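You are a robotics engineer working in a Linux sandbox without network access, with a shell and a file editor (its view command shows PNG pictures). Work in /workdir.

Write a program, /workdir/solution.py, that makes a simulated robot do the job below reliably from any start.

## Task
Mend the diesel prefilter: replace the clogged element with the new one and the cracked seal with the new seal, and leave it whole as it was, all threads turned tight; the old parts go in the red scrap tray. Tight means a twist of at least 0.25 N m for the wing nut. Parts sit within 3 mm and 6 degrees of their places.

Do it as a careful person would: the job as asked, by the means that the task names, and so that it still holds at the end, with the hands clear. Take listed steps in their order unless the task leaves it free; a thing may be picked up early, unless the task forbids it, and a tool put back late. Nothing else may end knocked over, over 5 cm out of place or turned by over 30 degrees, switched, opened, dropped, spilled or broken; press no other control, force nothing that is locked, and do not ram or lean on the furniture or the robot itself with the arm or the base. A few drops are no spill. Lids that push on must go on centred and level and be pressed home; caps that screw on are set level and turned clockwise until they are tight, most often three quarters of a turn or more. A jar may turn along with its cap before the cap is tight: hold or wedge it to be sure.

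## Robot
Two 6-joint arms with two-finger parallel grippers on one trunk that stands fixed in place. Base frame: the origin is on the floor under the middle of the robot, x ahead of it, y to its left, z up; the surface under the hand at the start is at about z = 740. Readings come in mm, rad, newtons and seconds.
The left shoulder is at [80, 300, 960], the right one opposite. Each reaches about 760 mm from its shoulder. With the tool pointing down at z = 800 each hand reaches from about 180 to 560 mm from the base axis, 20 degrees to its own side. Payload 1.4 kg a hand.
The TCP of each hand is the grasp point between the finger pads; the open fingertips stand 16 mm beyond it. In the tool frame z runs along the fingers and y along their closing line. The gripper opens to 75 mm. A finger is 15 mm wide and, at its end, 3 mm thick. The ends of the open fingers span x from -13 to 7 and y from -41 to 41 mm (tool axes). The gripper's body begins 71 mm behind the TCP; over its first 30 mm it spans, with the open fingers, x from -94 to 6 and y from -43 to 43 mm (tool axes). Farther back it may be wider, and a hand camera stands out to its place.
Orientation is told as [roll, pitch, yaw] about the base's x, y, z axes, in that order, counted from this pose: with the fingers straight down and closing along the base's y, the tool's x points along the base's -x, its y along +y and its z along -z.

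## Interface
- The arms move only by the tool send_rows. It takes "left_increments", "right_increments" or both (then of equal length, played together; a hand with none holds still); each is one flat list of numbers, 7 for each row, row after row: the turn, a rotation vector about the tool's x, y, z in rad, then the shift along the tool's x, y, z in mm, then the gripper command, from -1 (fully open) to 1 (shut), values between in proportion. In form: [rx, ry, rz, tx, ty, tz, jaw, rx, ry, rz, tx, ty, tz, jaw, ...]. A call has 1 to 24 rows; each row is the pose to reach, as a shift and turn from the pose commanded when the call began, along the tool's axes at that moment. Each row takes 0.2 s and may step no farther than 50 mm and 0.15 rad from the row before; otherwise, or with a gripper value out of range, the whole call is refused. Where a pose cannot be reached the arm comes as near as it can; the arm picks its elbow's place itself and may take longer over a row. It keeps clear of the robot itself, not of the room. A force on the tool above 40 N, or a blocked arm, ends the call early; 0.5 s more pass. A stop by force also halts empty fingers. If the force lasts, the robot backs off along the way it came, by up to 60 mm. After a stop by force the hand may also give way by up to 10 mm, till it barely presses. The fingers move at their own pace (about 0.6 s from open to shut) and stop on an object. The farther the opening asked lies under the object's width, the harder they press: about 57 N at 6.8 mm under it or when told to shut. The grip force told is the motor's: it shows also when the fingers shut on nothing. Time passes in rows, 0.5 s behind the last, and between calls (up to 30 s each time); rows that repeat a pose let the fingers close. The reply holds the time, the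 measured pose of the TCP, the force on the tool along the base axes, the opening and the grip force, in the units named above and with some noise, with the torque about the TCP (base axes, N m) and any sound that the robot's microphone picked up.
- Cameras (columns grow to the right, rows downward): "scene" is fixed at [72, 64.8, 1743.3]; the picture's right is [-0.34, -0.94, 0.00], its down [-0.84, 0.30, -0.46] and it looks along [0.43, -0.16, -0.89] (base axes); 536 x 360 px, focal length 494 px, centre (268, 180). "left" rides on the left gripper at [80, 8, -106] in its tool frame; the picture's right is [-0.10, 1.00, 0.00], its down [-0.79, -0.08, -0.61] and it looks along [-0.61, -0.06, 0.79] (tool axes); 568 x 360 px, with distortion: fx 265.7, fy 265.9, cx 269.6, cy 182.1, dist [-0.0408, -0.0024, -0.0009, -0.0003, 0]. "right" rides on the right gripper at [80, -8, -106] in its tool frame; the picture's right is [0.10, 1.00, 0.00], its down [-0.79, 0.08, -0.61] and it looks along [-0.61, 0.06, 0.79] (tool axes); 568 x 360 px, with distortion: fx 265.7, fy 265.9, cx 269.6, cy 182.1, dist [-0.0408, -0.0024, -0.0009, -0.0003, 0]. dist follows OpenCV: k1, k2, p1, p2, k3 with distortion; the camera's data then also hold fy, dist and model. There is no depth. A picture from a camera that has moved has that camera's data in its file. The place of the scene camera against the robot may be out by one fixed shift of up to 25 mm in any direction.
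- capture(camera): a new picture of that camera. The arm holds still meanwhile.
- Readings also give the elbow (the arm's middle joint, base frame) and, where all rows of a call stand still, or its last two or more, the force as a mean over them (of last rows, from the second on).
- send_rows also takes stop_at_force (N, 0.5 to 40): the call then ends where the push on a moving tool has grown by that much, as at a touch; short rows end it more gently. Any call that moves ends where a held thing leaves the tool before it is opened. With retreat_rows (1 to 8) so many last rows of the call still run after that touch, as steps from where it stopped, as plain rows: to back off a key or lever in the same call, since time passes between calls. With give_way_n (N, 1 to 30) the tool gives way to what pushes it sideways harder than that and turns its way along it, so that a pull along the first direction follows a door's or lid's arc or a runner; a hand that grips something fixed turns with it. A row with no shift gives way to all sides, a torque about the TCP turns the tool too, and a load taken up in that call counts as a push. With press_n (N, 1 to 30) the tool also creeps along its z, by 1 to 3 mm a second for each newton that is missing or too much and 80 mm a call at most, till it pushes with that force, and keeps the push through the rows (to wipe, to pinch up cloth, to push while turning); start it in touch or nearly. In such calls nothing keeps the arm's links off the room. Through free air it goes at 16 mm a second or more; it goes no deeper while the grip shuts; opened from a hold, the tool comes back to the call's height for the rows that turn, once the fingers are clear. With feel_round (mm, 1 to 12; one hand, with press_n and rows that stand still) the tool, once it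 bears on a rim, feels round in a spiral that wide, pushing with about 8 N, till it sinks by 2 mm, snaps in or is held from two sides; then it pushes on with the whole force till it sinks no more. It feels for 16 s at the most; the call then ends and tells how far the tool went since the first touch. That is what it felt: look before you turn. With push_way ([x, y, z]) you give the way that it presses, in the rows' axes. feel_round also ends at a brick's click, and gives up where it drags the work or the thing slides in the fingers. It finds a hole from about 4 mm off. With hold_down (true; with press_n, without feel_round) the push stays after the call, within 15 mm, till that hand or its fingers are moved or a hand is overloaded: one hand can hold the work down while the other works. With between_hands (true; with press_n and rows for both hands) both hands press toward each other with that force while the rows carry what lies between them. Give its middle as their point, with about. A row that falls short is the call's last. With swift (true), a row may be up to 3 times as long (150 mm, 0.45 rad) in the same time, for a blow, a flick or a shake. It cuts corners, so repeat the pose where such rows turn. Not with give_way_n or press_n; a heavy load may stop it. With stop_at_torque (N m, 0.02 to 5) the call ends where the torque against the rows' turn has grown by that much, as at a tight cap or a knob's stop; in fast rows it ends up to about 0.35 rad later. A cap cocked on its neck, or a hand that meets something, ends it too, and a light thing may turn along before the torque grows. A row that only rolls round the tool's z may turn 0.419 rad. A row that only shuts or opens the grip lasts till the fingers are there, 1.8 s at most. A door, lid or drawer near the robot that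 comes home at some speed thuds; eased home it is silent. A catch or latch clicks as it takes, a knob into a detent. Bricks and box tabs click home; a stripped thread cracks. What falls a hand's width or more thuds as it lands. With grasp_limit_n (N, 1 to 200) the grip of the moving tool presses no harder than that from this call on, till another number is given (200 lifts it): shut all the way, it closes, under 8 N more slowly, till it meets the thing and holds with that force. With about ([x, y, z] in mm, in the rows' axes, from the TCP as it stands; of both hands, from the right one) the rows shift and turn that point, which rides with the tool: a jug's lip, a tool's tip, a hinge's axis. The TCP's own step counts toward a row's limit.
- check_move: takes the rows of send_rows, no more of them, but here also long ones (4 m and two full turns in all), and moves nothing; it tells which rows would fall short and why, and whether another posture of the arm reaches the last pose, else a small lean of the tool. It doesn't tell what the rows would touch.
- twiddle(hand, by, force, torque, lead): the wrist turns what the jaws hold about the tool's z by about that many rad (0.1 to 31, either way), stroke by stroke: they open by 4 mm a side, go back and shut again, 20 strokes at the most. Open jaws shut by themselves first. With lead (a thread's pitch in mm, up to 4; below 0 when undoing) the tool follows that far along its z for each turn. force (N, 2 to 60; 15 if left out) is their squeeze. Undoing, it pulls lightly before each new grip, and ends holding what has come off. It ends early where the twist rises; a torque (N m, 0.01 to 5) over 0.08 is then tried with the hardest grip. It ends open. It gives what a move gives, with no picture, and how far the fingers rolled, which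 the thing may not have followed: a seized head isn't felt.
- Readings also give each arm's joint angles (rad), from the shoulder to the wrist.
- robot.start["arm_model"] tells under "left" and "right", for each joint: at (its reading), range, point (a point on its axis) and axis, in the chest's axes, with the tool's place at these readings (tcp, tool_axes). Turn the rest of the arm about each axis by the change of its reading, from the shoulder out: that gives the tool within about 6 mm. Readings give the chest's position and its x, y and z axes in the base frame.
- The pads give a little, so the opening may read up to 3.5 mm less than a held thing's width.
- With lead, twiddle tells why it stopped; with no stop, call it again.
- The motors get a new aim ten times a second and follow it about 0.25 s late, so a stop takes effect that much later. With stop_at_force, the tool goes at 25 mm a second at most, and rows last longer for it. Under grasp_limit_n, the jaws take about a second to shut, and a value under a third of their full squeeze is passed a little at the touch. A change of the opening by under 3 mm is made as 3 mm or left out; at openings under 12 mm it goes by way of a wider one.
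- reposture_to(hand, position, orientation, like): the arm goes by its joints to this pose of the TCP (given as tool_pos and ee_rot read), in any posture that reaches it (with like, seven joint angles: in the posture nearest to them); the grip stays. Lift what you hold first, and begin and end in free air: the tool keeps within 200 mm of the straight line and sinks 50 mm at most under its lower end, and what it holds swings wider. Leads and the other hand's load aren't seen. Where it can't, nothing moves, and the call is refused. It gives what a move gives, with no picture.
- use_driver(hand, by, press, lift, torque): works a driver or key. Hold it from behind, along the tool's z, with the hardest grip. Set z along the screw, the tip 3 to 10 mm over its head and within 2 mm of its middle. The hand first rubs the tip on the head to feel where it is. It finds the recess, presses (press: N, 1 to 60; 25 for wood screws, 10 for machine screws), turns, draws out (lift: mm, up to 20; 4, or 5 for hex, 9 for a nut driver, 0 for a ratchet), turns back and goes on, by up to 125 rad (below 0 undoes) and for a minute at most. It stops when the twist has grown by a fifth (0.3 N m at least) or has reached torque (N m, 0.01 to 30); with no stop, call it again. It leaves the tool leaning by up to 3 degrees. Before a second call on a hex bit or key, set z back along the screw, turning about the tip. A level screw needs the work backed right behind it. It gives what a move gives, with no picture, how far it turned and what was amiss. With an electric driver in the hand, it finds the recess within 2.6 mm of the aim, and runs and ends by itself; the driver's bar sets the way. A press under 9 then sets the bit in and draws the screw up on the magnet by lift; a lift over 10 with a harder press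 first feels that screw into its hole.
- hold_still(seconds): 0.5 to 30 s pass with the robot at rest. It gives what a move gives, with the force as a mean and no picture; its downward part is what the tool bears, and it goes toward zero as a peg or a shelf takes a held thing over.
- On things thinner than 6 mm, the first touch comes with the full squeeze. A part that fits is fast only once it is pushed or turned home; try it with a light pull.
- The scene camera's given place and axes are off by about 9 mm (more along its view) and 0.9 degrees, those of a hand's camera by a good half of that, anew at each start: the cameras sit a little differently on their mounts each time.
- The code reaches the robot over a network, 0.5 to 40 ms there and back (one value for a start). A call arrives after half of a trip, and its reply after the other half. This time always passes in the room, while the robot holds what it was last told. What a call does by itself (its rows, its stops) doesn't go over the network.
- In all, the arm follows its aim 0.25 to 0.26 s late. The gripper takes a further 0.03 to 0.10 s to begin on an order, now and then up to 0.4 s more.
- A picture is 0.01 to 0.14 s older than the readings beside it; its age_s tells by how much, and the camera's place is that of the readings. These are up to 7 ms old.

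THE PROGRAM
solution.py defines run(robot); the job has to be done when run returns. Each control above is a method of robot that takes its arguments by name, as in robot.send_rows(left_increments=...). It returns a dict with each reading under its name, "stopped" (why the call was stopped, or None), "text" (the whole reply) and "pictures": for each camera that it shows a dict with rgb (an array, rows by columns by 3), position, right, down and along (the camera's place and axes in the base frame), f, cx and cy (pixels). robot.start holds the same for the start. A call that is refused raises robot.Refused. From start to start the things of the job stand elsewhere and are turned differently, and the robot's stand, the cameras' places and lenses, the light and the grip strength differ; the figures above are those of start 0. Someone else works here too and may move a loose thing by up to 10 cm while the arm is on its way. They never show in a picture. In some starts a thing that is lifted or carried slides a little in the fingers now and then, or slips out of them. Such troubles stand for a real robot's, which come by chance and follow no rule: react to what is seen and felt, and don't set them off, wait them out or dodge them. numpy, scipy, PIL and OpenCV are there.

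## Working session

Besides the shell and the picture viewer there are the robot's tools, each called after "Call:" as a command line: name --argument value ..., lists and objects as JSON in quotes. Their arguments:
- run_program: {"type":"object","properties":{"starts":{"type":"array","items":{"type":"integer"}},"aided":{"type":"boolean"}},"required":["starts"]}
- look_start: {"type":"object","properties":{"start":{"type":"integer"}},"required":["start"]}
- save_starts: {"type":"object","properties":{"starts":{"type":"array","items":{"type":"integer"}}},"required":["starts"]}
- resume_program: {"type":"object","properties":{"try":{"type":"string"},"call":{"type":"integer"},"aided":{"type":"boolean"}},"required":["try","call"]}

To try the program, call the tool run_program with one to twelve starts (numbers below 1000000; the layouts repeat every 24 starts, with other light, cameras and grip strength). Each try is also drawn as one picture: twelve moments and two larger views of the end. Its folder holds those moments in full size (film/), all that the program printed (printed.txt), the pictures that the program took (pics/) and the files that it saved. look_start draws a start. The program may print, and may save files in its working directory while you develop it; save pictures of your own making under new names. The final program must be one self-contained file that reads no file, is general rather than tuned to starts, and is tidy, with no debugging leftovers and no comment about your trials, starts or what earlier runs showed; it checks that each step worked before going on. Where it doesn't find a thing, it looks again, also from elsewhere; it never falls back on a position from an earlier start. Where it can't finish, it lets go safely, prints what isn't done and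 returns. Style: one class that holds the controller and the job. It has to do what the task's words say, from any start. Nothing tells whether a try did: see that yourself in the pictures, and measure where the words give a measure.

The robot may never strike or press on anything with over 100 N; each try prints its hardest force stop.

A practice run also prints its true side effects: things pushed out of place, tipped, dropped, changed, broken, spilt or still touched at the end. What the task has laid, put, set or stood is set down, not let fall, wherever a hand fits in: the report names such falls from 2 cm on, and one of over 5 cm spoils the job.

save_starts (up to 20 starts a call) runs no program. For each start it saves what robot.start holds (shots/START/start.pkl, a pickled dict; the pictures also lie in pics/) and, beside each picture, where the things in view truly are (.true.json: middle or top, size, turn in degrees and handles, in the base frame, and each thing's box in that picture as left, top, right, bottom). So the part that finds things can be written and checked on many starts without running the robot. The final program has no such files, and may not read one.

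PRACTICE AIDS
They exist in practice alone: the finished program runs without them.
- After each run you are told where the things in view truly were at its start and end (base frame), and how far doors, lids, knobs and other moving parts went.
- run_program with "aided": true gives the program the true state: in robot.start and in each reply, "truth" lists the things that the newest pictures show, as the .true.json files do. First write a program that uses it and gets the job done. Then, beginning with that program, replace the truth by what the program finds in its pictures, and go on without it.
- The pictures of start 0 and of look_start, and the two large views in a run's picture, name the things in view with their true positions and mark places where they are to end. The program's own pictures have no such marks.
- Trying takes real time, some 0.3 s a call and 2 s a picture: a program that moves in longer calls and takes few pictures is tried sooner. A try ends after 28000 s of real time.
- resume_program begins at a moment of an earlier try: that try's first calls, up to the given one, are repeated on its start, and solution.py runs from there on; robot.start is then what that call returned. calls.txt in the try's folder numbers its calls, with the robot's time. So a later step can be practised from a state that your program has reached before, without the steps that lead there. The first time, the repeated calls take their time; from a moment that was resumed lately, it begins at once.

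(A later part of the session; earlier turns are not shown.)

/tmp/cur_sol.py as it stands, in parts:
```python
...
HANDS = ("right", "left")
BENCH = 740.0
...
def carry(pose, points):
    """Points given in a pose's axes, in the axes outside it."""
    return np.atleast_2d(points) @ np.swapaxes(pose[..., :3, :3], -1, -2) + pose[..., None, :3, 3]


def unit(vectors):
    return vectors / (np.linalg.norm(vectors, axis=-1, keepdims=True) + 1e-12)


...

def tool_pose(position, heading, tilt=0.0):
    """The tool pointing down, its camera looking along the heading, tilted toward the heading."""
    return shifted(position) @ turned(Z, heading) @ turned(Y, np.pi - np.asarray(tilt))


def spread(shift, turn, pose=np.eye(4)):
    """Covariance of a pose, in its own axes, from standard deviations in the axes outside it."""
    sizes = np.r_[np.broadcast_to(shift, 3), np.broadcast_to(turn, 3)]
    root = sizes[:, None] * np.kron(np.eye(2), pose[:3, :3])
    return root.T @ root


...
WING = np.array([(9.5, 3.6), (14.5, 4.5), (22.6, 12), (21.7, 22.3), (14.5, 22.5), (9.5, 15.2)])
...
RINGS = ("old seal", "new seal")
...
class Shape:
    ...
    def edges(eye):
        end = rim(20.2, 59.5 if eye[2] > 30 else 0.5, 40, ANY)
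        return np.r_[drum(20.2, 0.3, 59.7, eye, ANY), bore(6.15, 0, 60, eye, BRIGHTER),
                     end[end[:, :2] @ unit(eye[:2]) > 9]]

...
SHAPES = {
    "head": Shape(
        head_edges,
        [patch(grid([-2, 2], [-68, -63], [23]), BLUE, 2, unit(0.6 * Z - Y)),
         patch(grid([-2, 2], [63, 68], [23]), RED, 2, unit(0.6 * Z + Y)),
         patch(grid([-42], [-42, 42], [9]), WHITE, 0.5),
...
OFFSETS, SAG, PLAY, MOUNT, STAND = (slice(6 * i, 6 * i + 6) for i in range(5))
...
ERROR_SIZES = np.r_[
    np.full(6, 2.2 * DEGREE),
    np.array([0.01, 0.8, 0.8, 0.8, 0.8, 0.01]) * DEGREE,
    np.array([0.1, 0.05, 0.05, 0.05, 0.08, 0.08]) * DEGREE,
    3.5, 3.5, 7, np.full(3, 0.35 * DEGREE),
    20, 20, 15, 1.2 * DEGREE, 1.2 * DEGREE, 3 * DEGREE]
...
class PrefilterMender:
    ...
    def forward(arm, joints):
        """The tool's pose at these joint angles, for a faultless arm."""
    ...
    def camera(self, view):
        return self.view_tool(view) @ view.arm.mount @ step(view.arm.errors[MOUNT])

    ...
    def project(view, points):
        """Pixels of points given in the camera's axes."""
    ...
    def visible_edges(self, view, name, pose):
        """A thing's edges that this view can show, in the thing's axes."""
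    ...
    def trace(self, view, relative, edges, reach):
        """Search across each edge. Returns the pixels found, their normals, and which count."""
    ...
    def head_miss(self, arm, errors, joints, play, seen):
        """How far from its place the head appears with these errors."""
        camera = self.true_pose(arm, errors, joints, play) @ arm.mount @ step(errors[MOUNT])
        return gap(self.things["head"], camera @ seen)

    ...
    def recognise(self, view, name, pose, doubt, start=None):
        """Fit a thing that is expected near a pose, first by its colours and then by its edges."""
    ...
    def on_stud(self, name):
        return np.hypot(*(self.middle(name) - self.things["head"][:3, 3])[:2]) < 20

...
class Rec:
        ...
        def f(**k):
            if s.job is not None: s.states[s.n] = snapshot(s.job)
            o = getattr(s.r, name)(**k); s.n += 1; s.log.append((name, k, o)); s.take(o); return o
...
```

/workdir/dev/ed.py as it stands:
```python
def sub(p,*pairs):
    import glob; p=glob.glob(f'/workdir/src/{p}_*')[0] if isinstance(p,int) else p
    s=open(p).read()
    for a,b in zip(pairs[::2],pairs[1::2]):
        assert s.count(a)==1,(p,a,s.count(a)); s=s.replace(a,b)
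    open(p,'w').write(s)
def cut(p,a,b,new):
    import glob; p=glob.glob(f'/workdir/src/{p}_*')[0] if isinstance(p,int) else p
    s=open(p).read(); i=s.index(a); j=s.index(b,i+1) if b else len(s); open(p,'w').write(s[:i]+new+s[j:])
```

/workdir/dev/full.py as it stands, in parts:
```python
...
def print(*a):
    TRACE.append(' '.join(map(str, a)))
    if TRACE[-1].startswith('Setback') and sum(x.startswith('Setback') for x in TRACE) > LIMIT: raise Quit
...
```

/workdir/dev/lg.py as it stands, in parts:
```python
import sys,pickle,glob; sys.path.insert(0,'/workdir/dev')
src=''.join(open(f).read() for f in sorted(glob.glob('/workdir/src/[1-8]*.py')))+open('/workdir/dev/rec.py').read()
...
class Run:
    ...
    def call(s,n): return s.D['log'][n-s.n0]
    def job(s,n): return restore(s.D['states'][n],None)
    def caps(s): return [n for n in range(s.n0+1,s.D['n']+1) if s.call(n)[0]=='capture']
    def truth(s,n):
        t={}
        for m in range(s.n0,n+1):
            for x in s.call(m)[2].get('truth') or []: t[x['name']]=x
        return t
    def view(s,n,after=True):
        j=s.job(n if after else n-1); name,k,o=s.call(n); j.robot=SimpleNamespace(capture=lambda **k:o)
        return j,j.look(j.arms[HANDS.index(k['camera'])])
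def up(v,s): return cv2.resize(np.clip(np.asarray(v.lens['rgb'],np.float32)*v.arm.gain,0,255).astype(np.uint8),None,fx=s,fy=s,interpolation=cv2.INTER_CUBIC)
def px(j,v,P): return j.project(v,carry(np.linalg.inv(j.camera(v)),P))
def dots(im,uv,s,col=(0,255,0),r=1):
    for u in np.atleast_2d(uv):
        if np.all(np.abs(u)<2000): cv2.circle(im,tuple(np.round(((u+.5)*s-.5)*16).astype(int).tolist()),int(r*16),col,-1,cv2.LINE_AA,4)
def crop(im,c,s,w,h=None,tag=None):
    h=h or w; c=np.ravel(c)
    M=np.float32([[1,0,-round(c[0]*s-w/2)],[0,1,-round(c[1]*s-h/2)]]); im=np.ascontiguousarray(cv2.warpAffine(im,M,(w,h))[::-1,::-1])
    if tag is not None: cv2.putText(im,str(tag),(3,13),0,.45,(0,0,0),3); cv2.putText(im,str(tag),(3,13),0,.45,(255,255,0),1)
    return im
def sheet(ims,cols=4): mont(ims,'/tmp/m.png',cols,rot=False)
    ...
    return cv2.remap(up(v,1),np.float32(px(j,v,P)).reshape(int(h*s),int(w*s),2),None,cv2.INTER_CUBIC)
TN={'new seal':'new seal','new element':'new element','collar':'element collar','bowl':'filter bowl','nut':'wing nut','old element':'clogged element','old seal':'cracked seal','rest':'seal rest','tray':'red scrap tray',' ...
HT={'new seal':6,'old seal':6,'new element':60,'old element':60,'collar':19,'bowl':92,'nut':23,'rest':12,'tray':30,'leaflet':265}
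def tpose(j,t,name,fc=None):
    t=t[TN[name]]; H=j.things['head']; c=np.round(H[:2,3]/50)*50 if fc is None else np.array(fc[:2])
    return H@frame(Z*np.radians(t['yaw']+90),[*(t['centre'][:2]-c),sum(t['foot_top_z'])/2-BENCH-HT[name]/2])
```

View /tmp/m.png

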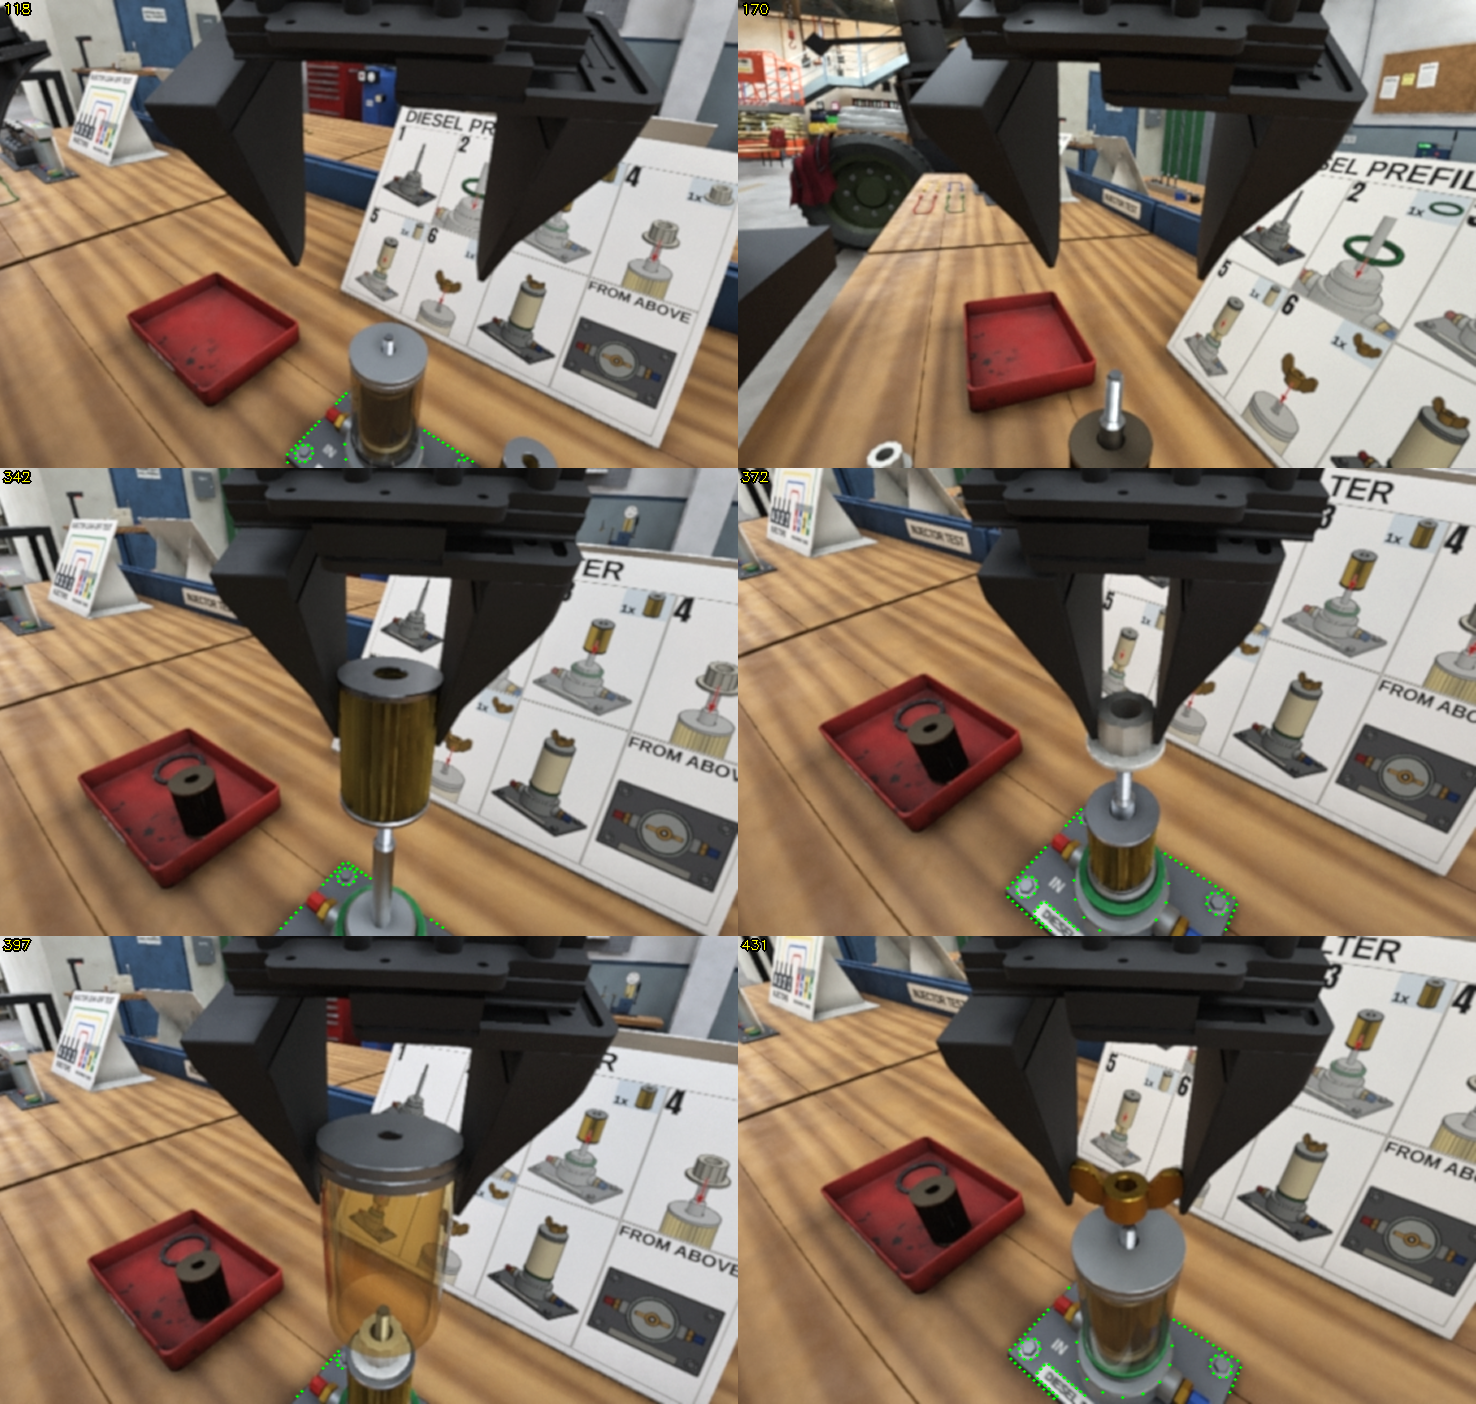

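```bash
cd /workdir && cat > /tmp/p3.py <<'E'
import sys; sys.path.insert(0,'/workdir/dev')
from lg import *
R=Run(sys.argv[1]); last=int(sys.argv[2]); J=R.job(last)
prev={}
for n in R.caps():
    if n>last: break
    j,v=R.view(n); a=v.arm; j0=R.job(n-1); a0=j0.arms[HANDS.index(a.name)]
    if a.name!=sys.argv[3]: continue
    C=j.forward(a,a.joints)@a.mount; drift=np.linalg.norm(C[:3,3]-v.lens['position'])
    if len(a.sightings)>len(a0.sightings):
        s=a.sightings[-1]; A=J.arms[HANDS.index(a.name)]
        m=J.head_miss(A,A.errors,s.joints,s.play,s.seen)+s.bias
        m0=J.head_miss(A,a0.errors,s.joints,s.play,s.seen)+s.bias
        sd=np.sqrt(np.diag(np.linalg.inv(s.weight.T@s.weight)))
        print(n,a.load,'dr%.1f'%drift,'chi %.0f %.0f'%(((s.weight@m0)**2).sum(),((s.weight@m)**2).sum()),m[:3].round(1),np.degrees(m[3:]).round(1),'sd',sd[:3].round(1),'mount',a.errors[MOUNT][:3].round(1))
print((A.errors/ERROR_SIZES).round(1))
E
python3 /tmp/p3.py 041_start121 440 right
```

```text
30 None dr0.3 chi 2274 2 [0.  0.1 0.4] [ 0.2 -0.2  0. ] sd [0.8 0.8 1.1] mount [ 0.8  3.7 -2. ]
33 None dr0.4 chi 61 3 [-0.7 -0.3  1.1] [ 0.1 -0.  -0.1] sd [0.7 0.7 0.8] mount [ 0.7  4.  -2.1]
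36 None dr0.4 chi 17 3 [-0.5 -0.6 -0.4] [-0.  -0.1  0.1] sd [0.9 0.8 0.8] mount [ 0.6  4.1 -2.1]
39 None dr0.4 chi 5 6 [-0.3 -0.2  1.2] [-0.   0.  -0.1] sd [0.7 0.9 0.7] mount [ 0.6  4.2 -2.1]
42 None dr0.1 chi 28 2 [-0.4  0.4  0.1] [ 0.  -0.1  0. ] sd [0.6 0.6 0.5] mount [ 0.3  4.4 -2.2]
45 None dr0.4 chi 5 2 [ 0.4  0.3 -0. ] [ 0.1  0.  -0. ] sd [0.6 0.6 0.5] mount [ 0.4  4.4 -2.2]
48 None dr0.3 chi 3 3 [ 0.4 -0.   0.7] [-0.1 -0.  -0.1] sd [0.7 0.7 0.6] mount [ 0.3  4.4 -2.2]
51 None dr0.2 chi 4 2 [-0.4  0.2  0.5] [ 0.   0.  -0.1] sd [0.6 0.6 0.5] mount [ 0.3  4.4 -2.2]
54 None dr0.3 chi 2 1 [0.3 0.  0.1] [0.  0.4 0.1] sd [0.7 0.7 1. ] mount [ 0.3  4.5 -2.2]
72 None dr0.2 chi 0 0 [ 0.1 -0.1  0.1] [0.1 0.  0.1] sd [0.7 0.7 1. ] mount [ 0.3  4.4 -2.2]
91 None dr0.3 chi 1 1 [0.1 0.2 0.3] [ 0.   0.2 -0.1] sd [0.7 0.7 1. ] mount [ 0.3  4.4 -2.2]
141 None dr0.1 chi 2 1 [ 0.  -0.4 -0.3] [-0.2  0.4  0. ] sd [0.9 0.8 1.2] mount [ 0.3  4.4 -2.2]
144 None dr0.4 chi 2 1 [ 0.1 -0.2 -0.4] [-0.1  0.   0.1] sd [0.6 0.6 0.8] mount [ 0.3  4.4 -2.2]
167 None dr0.2 chi 2 1 [ 0.3  0.1 -0.4] [-0.  0. -0.] sd [0.8 0.7 0.9] mount [ 0.3  4.4 -2.2]
197 None dr0.4 chi 26 3 [-0.3 -0.4 -0.5] [ 0.1 -0.1 -0. ] sd [0.5 0.5 0.4] mount [ 0.4  4.5 -2.2]
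209 None dr0.2 chi 1 2 [-0.2  0.4  0.5] [-0.  -0.1 -0.1] sd [0.7 0.7 0.7] mount [ 0.4  4.5 -2.2]
256 new seal dr0.1 chi 1 1 [-0.1 -0.2  0.2] [-0.2  0.1  0. ] sd [0.5 0.7 0.7] mount [ 0.4  4.5 -2.2]
259 new seal dr0.1 chi 0 1 [ 0.1 -0.4 -0.1] [-0.  -0.1 -0. ] sd [0.5 0.7 0.8] mount [ 0.4  4.5 -2.2]
262 new seal dr0.5 chi 4 2 [ 0.2 -0.1  0.4] [-0.2 -0.1 -0.1] sd [0.5 0.6 0.5] mount [ 0.4  4.5 -2.2]
272 None dr0.4 chi 2 1 [ 0.1  0.3 -0.5] [-0.  -0.  -0.1] sd [0.7 0.7 0.8] mount [ 0.4  4.5 -2.2]
275 None dr0.3 chi 1 0 [-0.1  0.   0.1] [-0.  0. -0.] sd [0.6 0.5 0.7] mount [ 0.4  4.5 -2.2]
282 new seal dr0.2 chi 4 1 [-0.3 -0.1 -0.5] [-0.   0.   0.1] sd [0.6 0.5 0.6] mount [ 0.4  4.5 -2.2]
285 new seal dr0.4 chi 2 1 [ 0.2  0.1 -0.3] [0.1 0.  0.1] sd [0.7 0.5 0.7] mount [ 0.4  4.5 -2.2]
288 new seal dr0.3 chi 3 1 [ 0.1 -0.2  0.2] [-0.1  0.2 -0. ] sd [0.6 0.5 0.4] mount [ 0.4  4.4 -2.2]
298 None dr0.4 chi 1 1 [ 0.4  0.1 -0.4] [-0.1 -0.1 -0.1] sd [0.7 0.7 0.7] mount [ 0.4  4.4 -2.2]
302 None dr0.3 chi 5 3 [-0.7 -0.  -0.5] [-0.2 -0.   0. ] sd [0.5 0.5 0.5] mount [ 0.4  4.4 -2.2]
318 None dr0.4 chi 6 4 [ 0.3 -0.3 -0.7] [ 0.1 -0.   0. ] sd [0.5 0.5 0.5] mount [ 0.4  4.4 -2.2]
329 None dr0.3 chi 0 0 [ 0.1  0.2 -0.1] [-0.1 -0.1 -0.1] sd [0.7 0.7 0.7] mount [ 0.4  4.4 -2.2]
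332 None dr0.5 chi 2 1 [-0.   0.6 -0.3] [ 0.1 -0.2  0.1] sd [0.6 0.6 0.7] mount [ 0.4  4.4 -2.2]
358 None dr0.2 chi 0 0 [-0.  -0.2  0.1] [-0.2  0.1 -0.1] sd [0.7 0.7 0.8] mount [ 0.4  4.4 -2.2]
372 collar dr0.3 chi 1 0 [ 0.2  0.3 -0.2] [ 0.  -0.1  0. ] sd [0.6 0.6 0.7] mount [ 0.4  4.4 -2.2]
382 None dr0.3 chi 1 1 [ 0.1 -0.4  0.1] [-0.1  0.3  0.1] sd [0.9 0.8 1.2] mount [ 0.4  4.4 -2.2]
408 bowl dr0.4 chi 1 1 [ 0.3 -0.2  0.3] [ 0.1 -0.  -0.1] sd [0.6 0.6 0.7] mount [ 0.4  4.4 -2.2]
431 nut dr0.2 chi 1 1 [0.1 0.4 0.2] [ 0.1 -0.1  0. ] sd [0.6 0.6 0.7] mount [ 0.4  4.4 -2.2]
[ 0.7  0.1  0.2  0.   0.9 -0.4  0.   0.9  0.4  0.9 -0.6  0.  -1.4 -0.2 -0.2 -0.4 -0.5 -0.2  0.1  1.3 -0.3  2.4  0.7  0.8  2.1 -1.1  0.1  0.  -0.9  0.9]
```

```bash
cd /workdir && cat > dev/ds.py <<'E'
# dataset of (job, view, name, true pose, situation) from aided runs
import sys; sys.path.insert(0,'/workdir/dev')
from lg import *
def samples(pattern,names,far=330):
    for d in sorted(glob.glob(f'/workdir/runs/{pattern}')):
        R=Run(d.split('/')[-1]+'/../'+d.split('/')[-1]) if 0 else Run(d.split('/')[-1]); fc=R.truth(R.n0)['filter bowl']['centre']
        for n in R.caps():
            T={x['name']:x for x in R.call(n)[2].get('truth') or []}
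            if not any(TN[k] in T for k in names) or 'head' not in R.D['states'][n]['things']: continue
            j,v=R.view(n)
            if len(v.arm.sightings)<6: continue
            for k in names:
                if TN[k] not in T or T[TN[k]]['tilt']>3: continue
                P=tpose(j,T,k,fc); m=carry(P,SHAPES[k].middle)[0]; eye=j.camera(v)[:3,3]; dist=np.linalg.norm(m-eye)
                if dist>far: continue
                e=j.visible_edges(v,k,P); full=SHAPES[k].edges(carry(np.linalg.inv(P),eye)[0])
                if len(e)<.4*len(full): continue
                sit='hand' if v.arm.load==k else 'stud' if np.hypot(*(P-j.things['head'])[:2,3])<10 else 'tray' if k.startswith('old') and abs(P[2,3]-BENCH-4)<1.5 else 'bench'
                if sit=='stud' and k not in('nut','bowl') and 'bowl' in j.things and j.on_stud('bowl'): continue
                if sit=='stud' and v.arm.load: continue
                yield SimpleNamespace(j=j,v=v,name=k,P=P,sit=sit,dist=dist,ray=unit(m-eye),tag=f"{d.split('start')[-1]}/{n}",near=np.hypot(*(P-j.things['head'])[:2,3])<130)
def tile(s,P=None,size=260,mm=None,edges=True):
    j,v=s.j,s.v; P=s.P if P is None else P; mm=mm or 1.35*np.ptp(SHAPES[s.name].shell,axis=0).max(); k=size/(mm*266/s.dist); k=min(k,9)
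    im=up(v,k); im=np.uint8(255*(im/255.)**.7)
    if edges: dots(im,px(j,v,carry(P,j.visible_edges(v,s.name,P)[:,:3])),k,(0,255,255) if s.name!='new seal' else (255,0,0),1.2)
    return crop(im,px(j,v,carry(s.P,np.mean(SHAPES[s.name].bounds,0))),k,size,tag=s.tag)
def pinned(s,**k):
    # fit with the depth held at the truth
    r=s.P[:3,:3].T@s.ray; D=spread(2.5,(.012,.012,.03)); D[:3,:3]-=6.2*np.outer(r,r)
    return s.j.recognise(s.v,s.name,s.P,D,s.P)
E
cat > /tmp/p4.py <<'E'
from ds import *
ims=[]
S=list(samples('041_start12[13]',['new element','old element','collar','nut']))
for k in ['new element','old element','collar','nut']:
    for sit in ('hand','stud','tray' if k=='old element' else 'bench'):
        L=sorted([s for s in S if s.name==k and s.sit==sit],key=lambda s:s.dist)
        for s in (L[0],L[len(L)//2]): ims.append(tile(s,pinned(s).pose,250))
sheet(ims,6)
E
PYTHONPATH=dev python3 /tmp/p4.py
```

```text
Traceback (most recent call last):
  File "/tmp/p4.py", line 1, in <module>
    from ds import *
  File "/workdir/dev/ds.py", line 3, in <module>
    from lg import *
  File "/workdir/dev/lg.py", line 4, in <module>
    from cur_sol import *
  File "/tmp/cur_sol.py", line 14, in <module>
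    import cv2
ModuleNotFoundError: No module named 'cv2'
```

View /tmp/m.png

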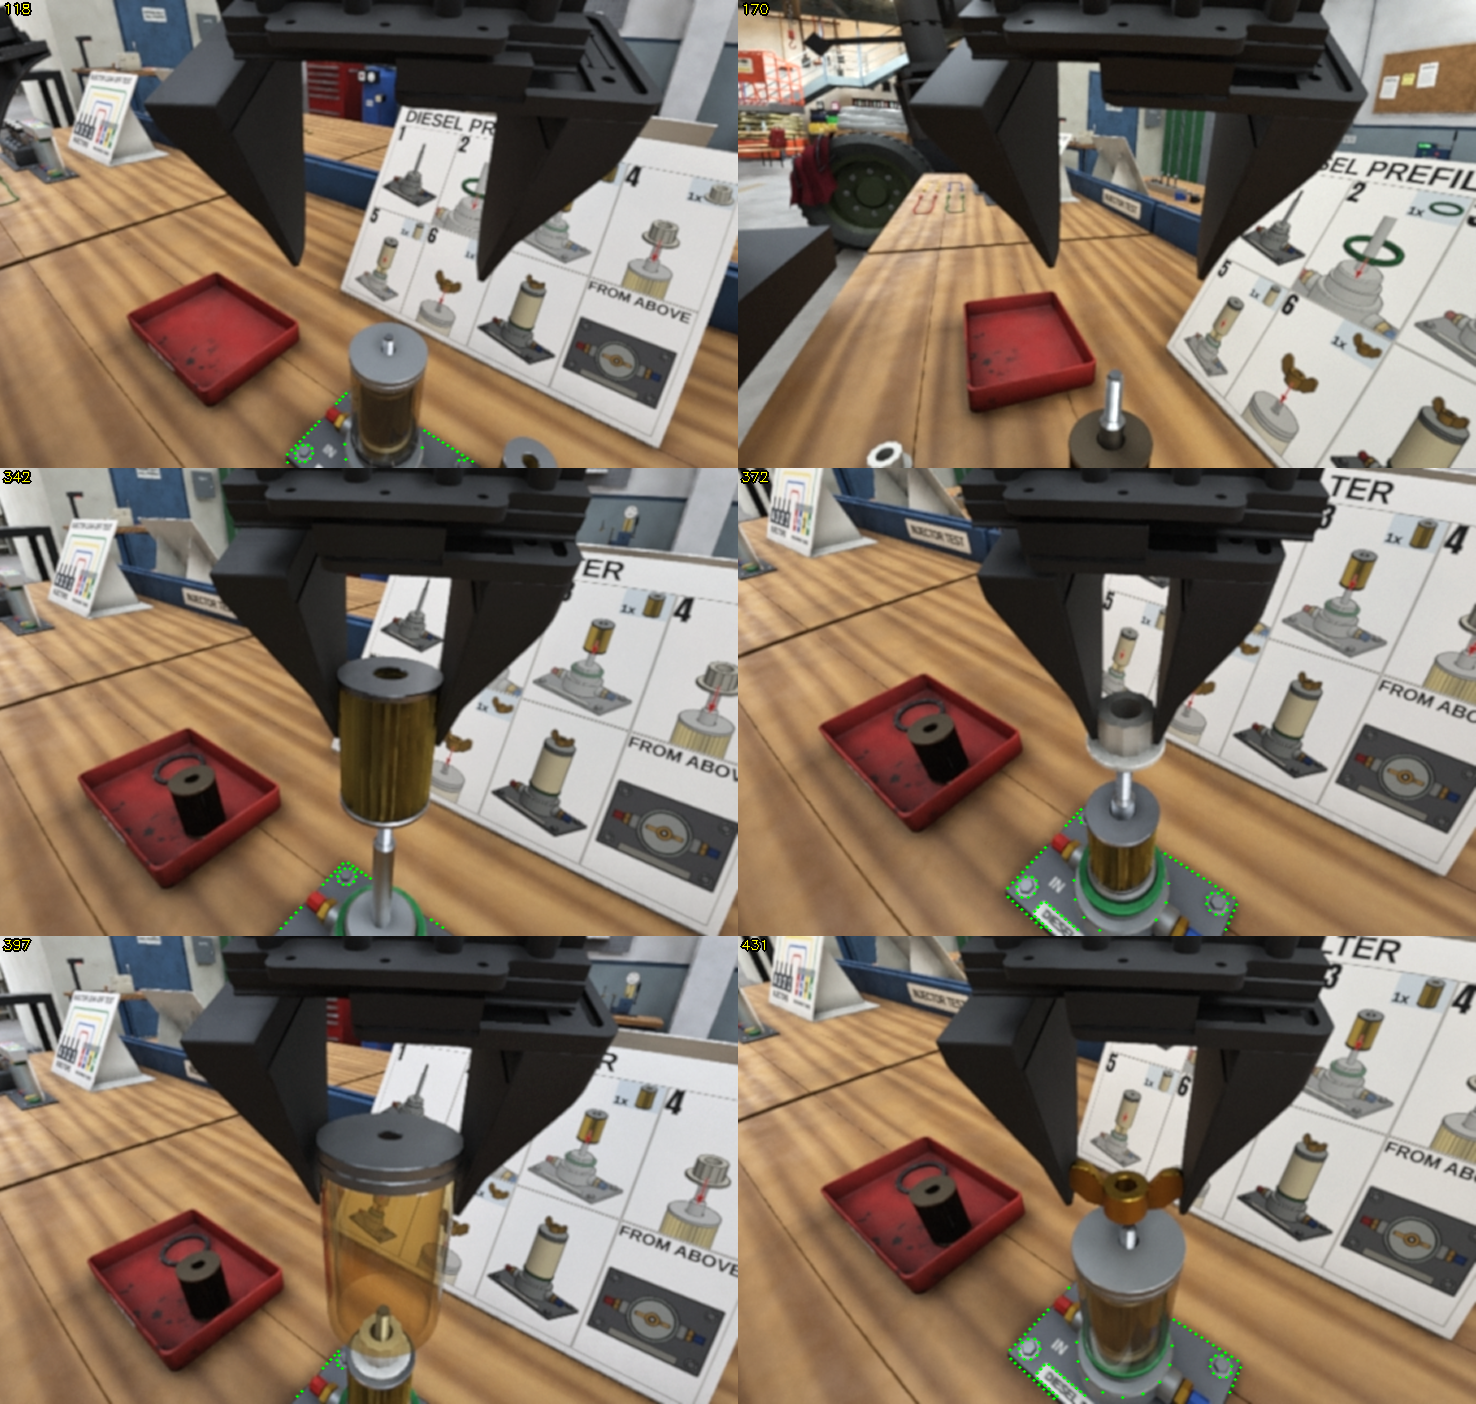

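```bash
cd /workdir && cp /tmp/p4.py dev/t.py && python3 dev/t.py
```

```text
bash:  6033 Killed                     python3 dev/t.py
```

```bash
cd /workdir && free -m | head -2; cat /sys/fs/cgroup/memory.max 2>/dev/null; du -sh runs/041_start121/log.pkl; df -h /workdir | tail -1
sed -i "s/    def job(s,n): return restore(s.D\['states'\]\[n\],None)/    def job(s,n): return restore({k:v for k,v in s.D['states'][n].items() if k!='surveys'}|{'reading':{k:v for k,v in s.D['states'][n]['reading'].items() if k!='pictures'}},None)/" dev/lg.py && time python3 dev/t.py
```

```text
               total        used        free      shared  buff/cache   available
Mem:            3984         250        3834          13          45        3733
124M	runs/041_start121/log.pkl
/dev/vda        252G  4.1G   78G   6% /
real	0m9.915s
user	0m8.889s
sys	0m1.014s
```

View /tmp/m.png

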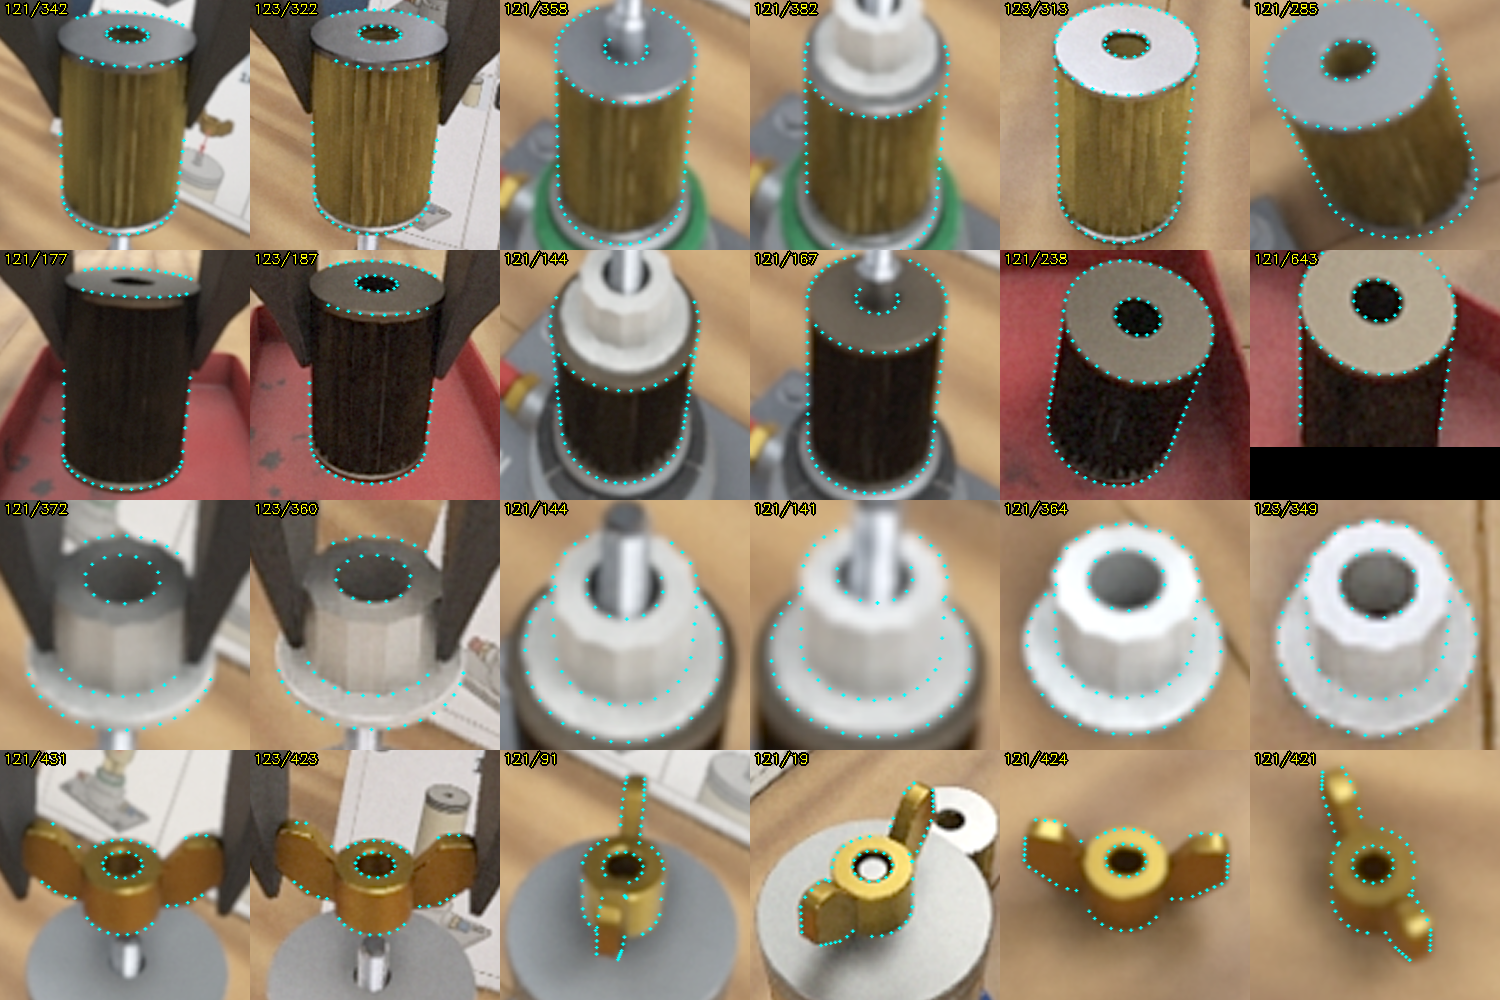

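```bash
cd /workdir && cat > dev/v5.py <<'E'
# edge bias by group, and depth error: v5.py PATTERN names...
from ds import *
import collections
G=collections.defaultdict(list); Dp=collections.defaultdict(list)
for s in samples(sys.argv[1],sys.argv[2:],260):
    j,v=s.j,s.v; f=pinned(s)
    if f.share<.5: Dp[s.name,s.sit,'bad'].append(f.share); continue
    P=f.pose; e=j.visible_edges(v,s.name,P); rel=np.linalg.inv(j.camera(v))@P; eye=np.linalg.inv(rel)[:3,3]
    pix,nor,good=j.trace(v,rel,e,2.5); p0=j.project(v,carry(rel,e[:,:3])); r=((pix-p0)*nor).sum(1)*carry(rel,e[:,:3])[:,2]/266
    for x,ri,g in zip(e,r,good):
        rad=np.hypot(*x[:2])
        if s.name in RINGS: key=('outer' if np.cross(x[:3],x[3:6])[2]>0 else 'inner',s.sit if s.sit!='stud' or s.P[2,3]>BENCH+53 else 'seat','near' if unit(x[:2])@unit(eye[:2])>.5 else 'far' if unit(x[:2])@unit(eye[:2])<-.5 else 'side')
        elif s.name=='nut' and rad>9.4: key=('wing',int(np.argmin([abs(np.cross(unit(b-a),[abs(x[1]),x[2]]-a)) for a,b in zip(WING,WING[1:])])),'face' if abs(unit(eye[:2])[0])>.7 else 'edge')
        elif abs(x[5])>.9: key=(round(rad,1),'side')
        else: key=(round(rad,1),round(x[2],1),'near' if unit(x[:2])@unit(eye[:2])>.5 else 'far' if unit(x[:2])@unit(eye[:2])<-.5 else 'side')
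        G[(s.name,)+key].append(ri if g else np.nan)
    D=spread(12,(.012,.012,.03)); g=j.recognise(v,s.name,s.P,D,P); Dp[s.name,s.sit,''].append(100*(g.pose-s.P)[:3,3]@s.ray/s.dist)
for k in sorted(G,key=str):
    x=np.array(G[k])
    if len(x)>60: print(*k,'n',len(x),'found %.2f'%np.isfinite(x).mean(),np.nanpercentile(x,[20,50,80]).round(2))
for k in sorted(Dp): print(*k,len(Dp[k]),'depth%',np.percentile(Dp[k],[5,25,50,75,95]).round(1))
E
python3 dev/v5.py '041*' 'new element' 'old element' collar nut bowl 'new seal' 'old seal' 2>&1 | grep -v -i -E "warn|key=\("
```

```text
bowl 27.4 91.7 near n 2474 found 1.00 [-0.09  0.04  0.14]
bowl 27.4 91.7 side n 145 found 1.00 [-0.17 -0.01  0.2 ]
bowl 27.7 83.0 near n 226 found 0.96 [-0.34  0.04  0.42]
bowl 27.7 91.8 far n 272 found 1.00 [-0.    0.07  0.2 ]
bowl 27.7 91.8 side n 254 found 1.00 [-0.22 -0.05  0.08]
bowl 27.8 side n 248 found 1.00 [-0.73 -0.44  0.03]
bowl 27.8 83.0 near n 2466 found 0.97 [-0.5  -0.04  0.22]
bowl 27.8 83.0 side n 571 found 0.99 [-1.11  0.04  0.43]
bowl 27.8 91.8 far n 1921 found 0.99 [-0.03  0.06  0.19]
bowl 27.8 91.8 side n 1499 found 1.00 [-0.26 -0.06  0.1 ]
bowl 4.6 92.0 far n 104 found 0.97 [-0.39 -0.19  0.04]
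bowl 4.6 92.0 near n 187 found 0.98 [-0.59 -0.14  0.07]
bowl 4.6 92.0 side n 168 found 1.00 [-0.83  0.    0.27]
collar 11.9 side n 213 found 0.91 [-1.22 -0.25  0.13]
collar 11.9 19.0 far n 391 found 0.98 [-0.45 -0.32 -0.14]
collar 11.9 19.0 side n 208 found 0.99 [-0.4  -0.23 -0.04]
collar 11.9 3.0 near n 469 found 0.97 [-0.25 -0.08  0.07]
collar 11.9 3.0 side n 153 found 0.90 [-0.5  -0.22  0.14]
collar 16.9 0.3 near n 607 found 1.00 [-0.75 -0.36 -0.08]
collar 16.9 0.3 side n 209 found 1.00 [-0.18  0.07  0.18]
collar 16.9 2.7 far n 108 found 1.00 [-0.25 -0.05  0.32]
collar 16.9 2.7 side n 286 found 1.00 [-0.05  0.09  0.25]
collar 6.3 19.0 far n 168 found 0.99 [-0.17 -0.03  0.12]
collar 6.3 19.0 near n 237 found 1.00 [0.03 0.12 0.24]
collar 6.3 19.0 side n 221 found 1.00 [-0.1   0.01  0.11]
new element 20.2 side n 799 found 0.98 [-0.62 -0.3  -0.04]
new element 20.2 0.3 near n 469 found 1.00 [-0.68 -0.09  0.48]
new element 20.2 0.3 side n 175 found 0.99 [-0.99 -0.14  0.38]
new element 20.2 59.5 near n 439 found 0.99 [-0.16  0.02  0.16]
new element 20.2 59.7 far n 382 found 1.00 [-0.07  0.05  0.23]
new element 20.2 59.7 side n 205 found 1.00 [-0.16  0.01  0.14]
new element 6.2 60.0 far n 118 found 1.00 [-0.42 -0.01  0.27]
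new element 6.2 60.0 near n 135 found 0.96 [0.08 0.35 0.66]
new element 6.2 60.0 side n 132 found 0.98 [0.12 0.41 0.58]
new seal inner bench far n 360 found 0.96 [-0.6  -0.16  0.25]
new seal inner bench near n 370 found 1.00 [-0.11  0.07  0.2 ]
new seal inner bench side n 326 found 1.00 [-0.28 -0.09  0.1 ]
new seal inner hand far n 338 found 0.98 [0.   0.18 0.35]
new seal inner hand near n 349 found 1.00 [-0.02  0.1   0.26]
new seal inner hand side n 279 found 0.99 [-0.07  0.04  0.2 ]
new seal inner seat near n 103 found 1.00 [-0.51  0.06  0.17]
new seal inner stud near n 67 found 1.00 [-0.34 -0.12  0.08]
new seal inner stud side n 66 found 1.00 [-0.92 -0.47 -0.16]
new seal outer bench far n 353 found 1.00 [-0.3  -0.06  0.05]
new seal outer bench near n 363 found 1.00 [-0.21  0.08  0.61]
new seal outer bench side n 328 found 1.00 [-0.33 -0.18 -0.02]
new seal outer hand far n 347 found 1.00 [0.1  0.31 0.51]
new seal outer hand near n 420 found 1.00 [0.4  0.69 0.91]
new seal outer hand side n 360 found 0.99 [-0.25 -0.01  0.19]
new seal outer seat near n 101 found 1.00 [-0.13  0.58  0.78]
new seal outer seat side n 64 found 1.00 [-0.15  0.02  0.14]
new seal outer stud near n 66 found 1.00 [-0.1  -0.    0.68]
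nut wing 0 edge n 160 found 0.91 [-0.7  -0.04  0.47]
nut wing 0 face n 286 found 1.00 [-0.17  0.03  0.28]
nut wing 1 edge n 629 found 0.97 [-0.47 -0.15  0.07]
nut wing 1 face n 674 found 1.00 [-0.3  -0.06  0.16]
nut wing 2 edge n 660 found 0.99 [-0.3  -0.1   0.08]
nut wing 2 face n 584 found 1.00 [-0.4  -0.21 -0.03]
nut wing 3 edge n 396 found 0.87 [-0.27  0.16  0.71]
nut wing 3 face n 399 found 0.98 [-0.27 -0.05  0.18]
nut wing 4 edge n 459 found 0.81 [-0.4  -0.12  0.1 ]
nut wing 4 face n 195 found 0.99 [-0.57 -0.36 -0.15]
nut 4.5 13.8 far n 646 found 1.00 [-0.39 -0.2  -0.  ]
nut 4.5 13.8 near n 582 found 0.93 [-0.25 -0.06  0.15]
nut 4.5 13.8 side n 624 found 1.00 [-0.2  -0.03  0.09]
nut 9.1 side n 296 found 0.99 [-0.97 -0.52  0.04]
nut 9.1 0.3 near n 793 found 1.00 [-0.67 -0.41 -0.12]
nut 9.1 0.3 side n 286 found 0.98 [-0.92 -0.59 -0.21]
nut 9.1 13.6 far n 780 found 0.99 [-0.21 -0.07  0.09]
nut 9.1 13.6 side n 410 found 0.97 [-0.25 -0.09  0.26]
old element 20.2 side n 1471 found 0.98 [-0.48 -0.31 -0.12]
old element 20.2 0.3 near n 805 found 1.00 [-0.12  0.07  0.26]
old element 20.2 0.3 side n 270 found 1.00 [-0.67 -0.23  0.01]
old element 20.2 59.5 near n 797 found 1.00 [-0.09  0.07  0.22]
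old element 20.2 59.7 far n 662 found 1.00 [0.01 0.19 0.41]
old element 20.2 59.7 side n 493 found 1.00 [-0.07  0.12  0.31]
old element 6.2 60.0 far n 191 found 0.99 [-0.18  0.04  0.19]
old element 6.2 60.0 near n 224 found 0.99 [0.05 0.21 0.53]
old element 6.2 60.0 side n 208 found 1.00 [0.12 0.34 0.62]
old seal inner seat near n 164 found 0.79 [0.12 0.43 0.73]
old seal inner seat side n 131 found 1.00 [-0.67 -0.25  0.06]
old seal inner stud near n 92 found 0.79 [0.36 0.93 1.51]
old seal inner stud side n 92 found 0.79 [0.58 1.39 1.96]
old seal outer seat far n 65 found 1.00 [-0.01  0.11  0.17]
old seal outer seat near n 203 found 0.84 [0.06 0.28 0.51]
old seal outer seat side n 209 found 1.00 [-0.3   0.07  0.27]
old seal outer stud far n 65 found 0.98 [-0.2   0.38  0.6 ]
old seal outer stud near n 92 found 0.84 [0.07 0.52 1.12]
old seal outer stud side n 96 found 0.97 [-0.16  0.05  0.37]
bowl bench  19 depth% [-1.7 -0.6 -0.4 -0.2  0.2]
bowl hand  25 depth% [-2.3 -1.9 -1.  -0.4  0.8]
bowl stud  121 depth% [-1.  -0.4 -0.2  0.1  0.3]
collar bench  21 depth% [0.6 1.  1.4 1.6 2.4]
collar bench bad 1 depth% [0.4 0.4 0.4 0.4 0.4]
collar hand  14 depth% [-0.   0.5  1.1  1.4  2. ]
collar hand bad 1 depth% [0.4 0.4 0.4 0.4 0.4]
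collar stud  15 depth% [0.5 0.7 0.9 1.1 1.4]
collar stud bad 1 depth% [0.5 0.5 0.5 0.5 0.5]
new element bench  29 depth% [-0.8  0.5  1.3  2.1  3.1]
new element hand  6 depth% [-0.4  0.9  1.5  2.3  2.7]
new element stud  3 depth% [-0.6 -0.6 -0.6 -0.1  0.4]
new seal bench  28 depth% [-0.4  0.   0.3  0.6  1.5]
new seal hand  43 depth% [-5.3 -4.3 -3.5 -2.3 -0.5]
new seal stud  13 depth% [-3.4 -1.1 -0.8 -0.4 -0. ]
nut bench  30 depth% [-1.1 -0.2  0.5  1.2  1.9]
nut hand  13 depth% [0.4 1.1 1.7 2.5 3.8]
nut hand bad 1 depth% [0.2 0.2 0.2 0.2 0.2]
nut stud  99 depth% [0.2 0.9 1.7 3.3 5.1]
old element hand  8 depth% [-1.4 -0.5  0.1  0.4  1.2]
old element stud  17 depth% [-0.8 -0.1  0.4  1.1  1.9]
old element tray  38 depth% [-0.7 -0.4 -0.   0.2  1.3]
old seal hand  1 depth% [-3.3 -3.3 -3.3 -3.3 -3.3]
old seal stud  23 depth% [-0.9 -0.6  0.1  0.3  0.6]
old seal stud bad 1 depth% [0.5 0.5 0.5 0.5 0.5]
old seal tray bad 2 depth% [0.5 0.5 0.5 0.5 0.5]
```

```bash
cd /workdir && python3 - <<'E'
import sys; sys.path.insert(0,'dev')
from ed import *
sub('/workdir/dev/ds.py',"def samples(pattern,names,far=330):","def samples(pattern,names,far=330,tilt=3):","['tilt']>3","['tilt']>tilt")
E
cat > dev/t.py <<'E'
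from ds import *
import collections
ims=collections.defaultdict(list)
for s in samples('041*',['old seal'],300,12):
    sit=s.sit if s.sit!='stud' or s.P[2,3]>BENCH+53 else 'seat'
    if sit=='bench': sit='tray'
    ims[sit].append(tile(s,None,200,85,edges=False))
print({k:len(v) for k,v in ims.items()})
sheet([L[int(i)] for L in ims.values() for i in np.linspace(0,len(L)-1,7)],7)
E
python3 dev/t.py
```

```text
{'seat': 24, 'stud': 26, 'hand': 9, 'tray': 19}
```

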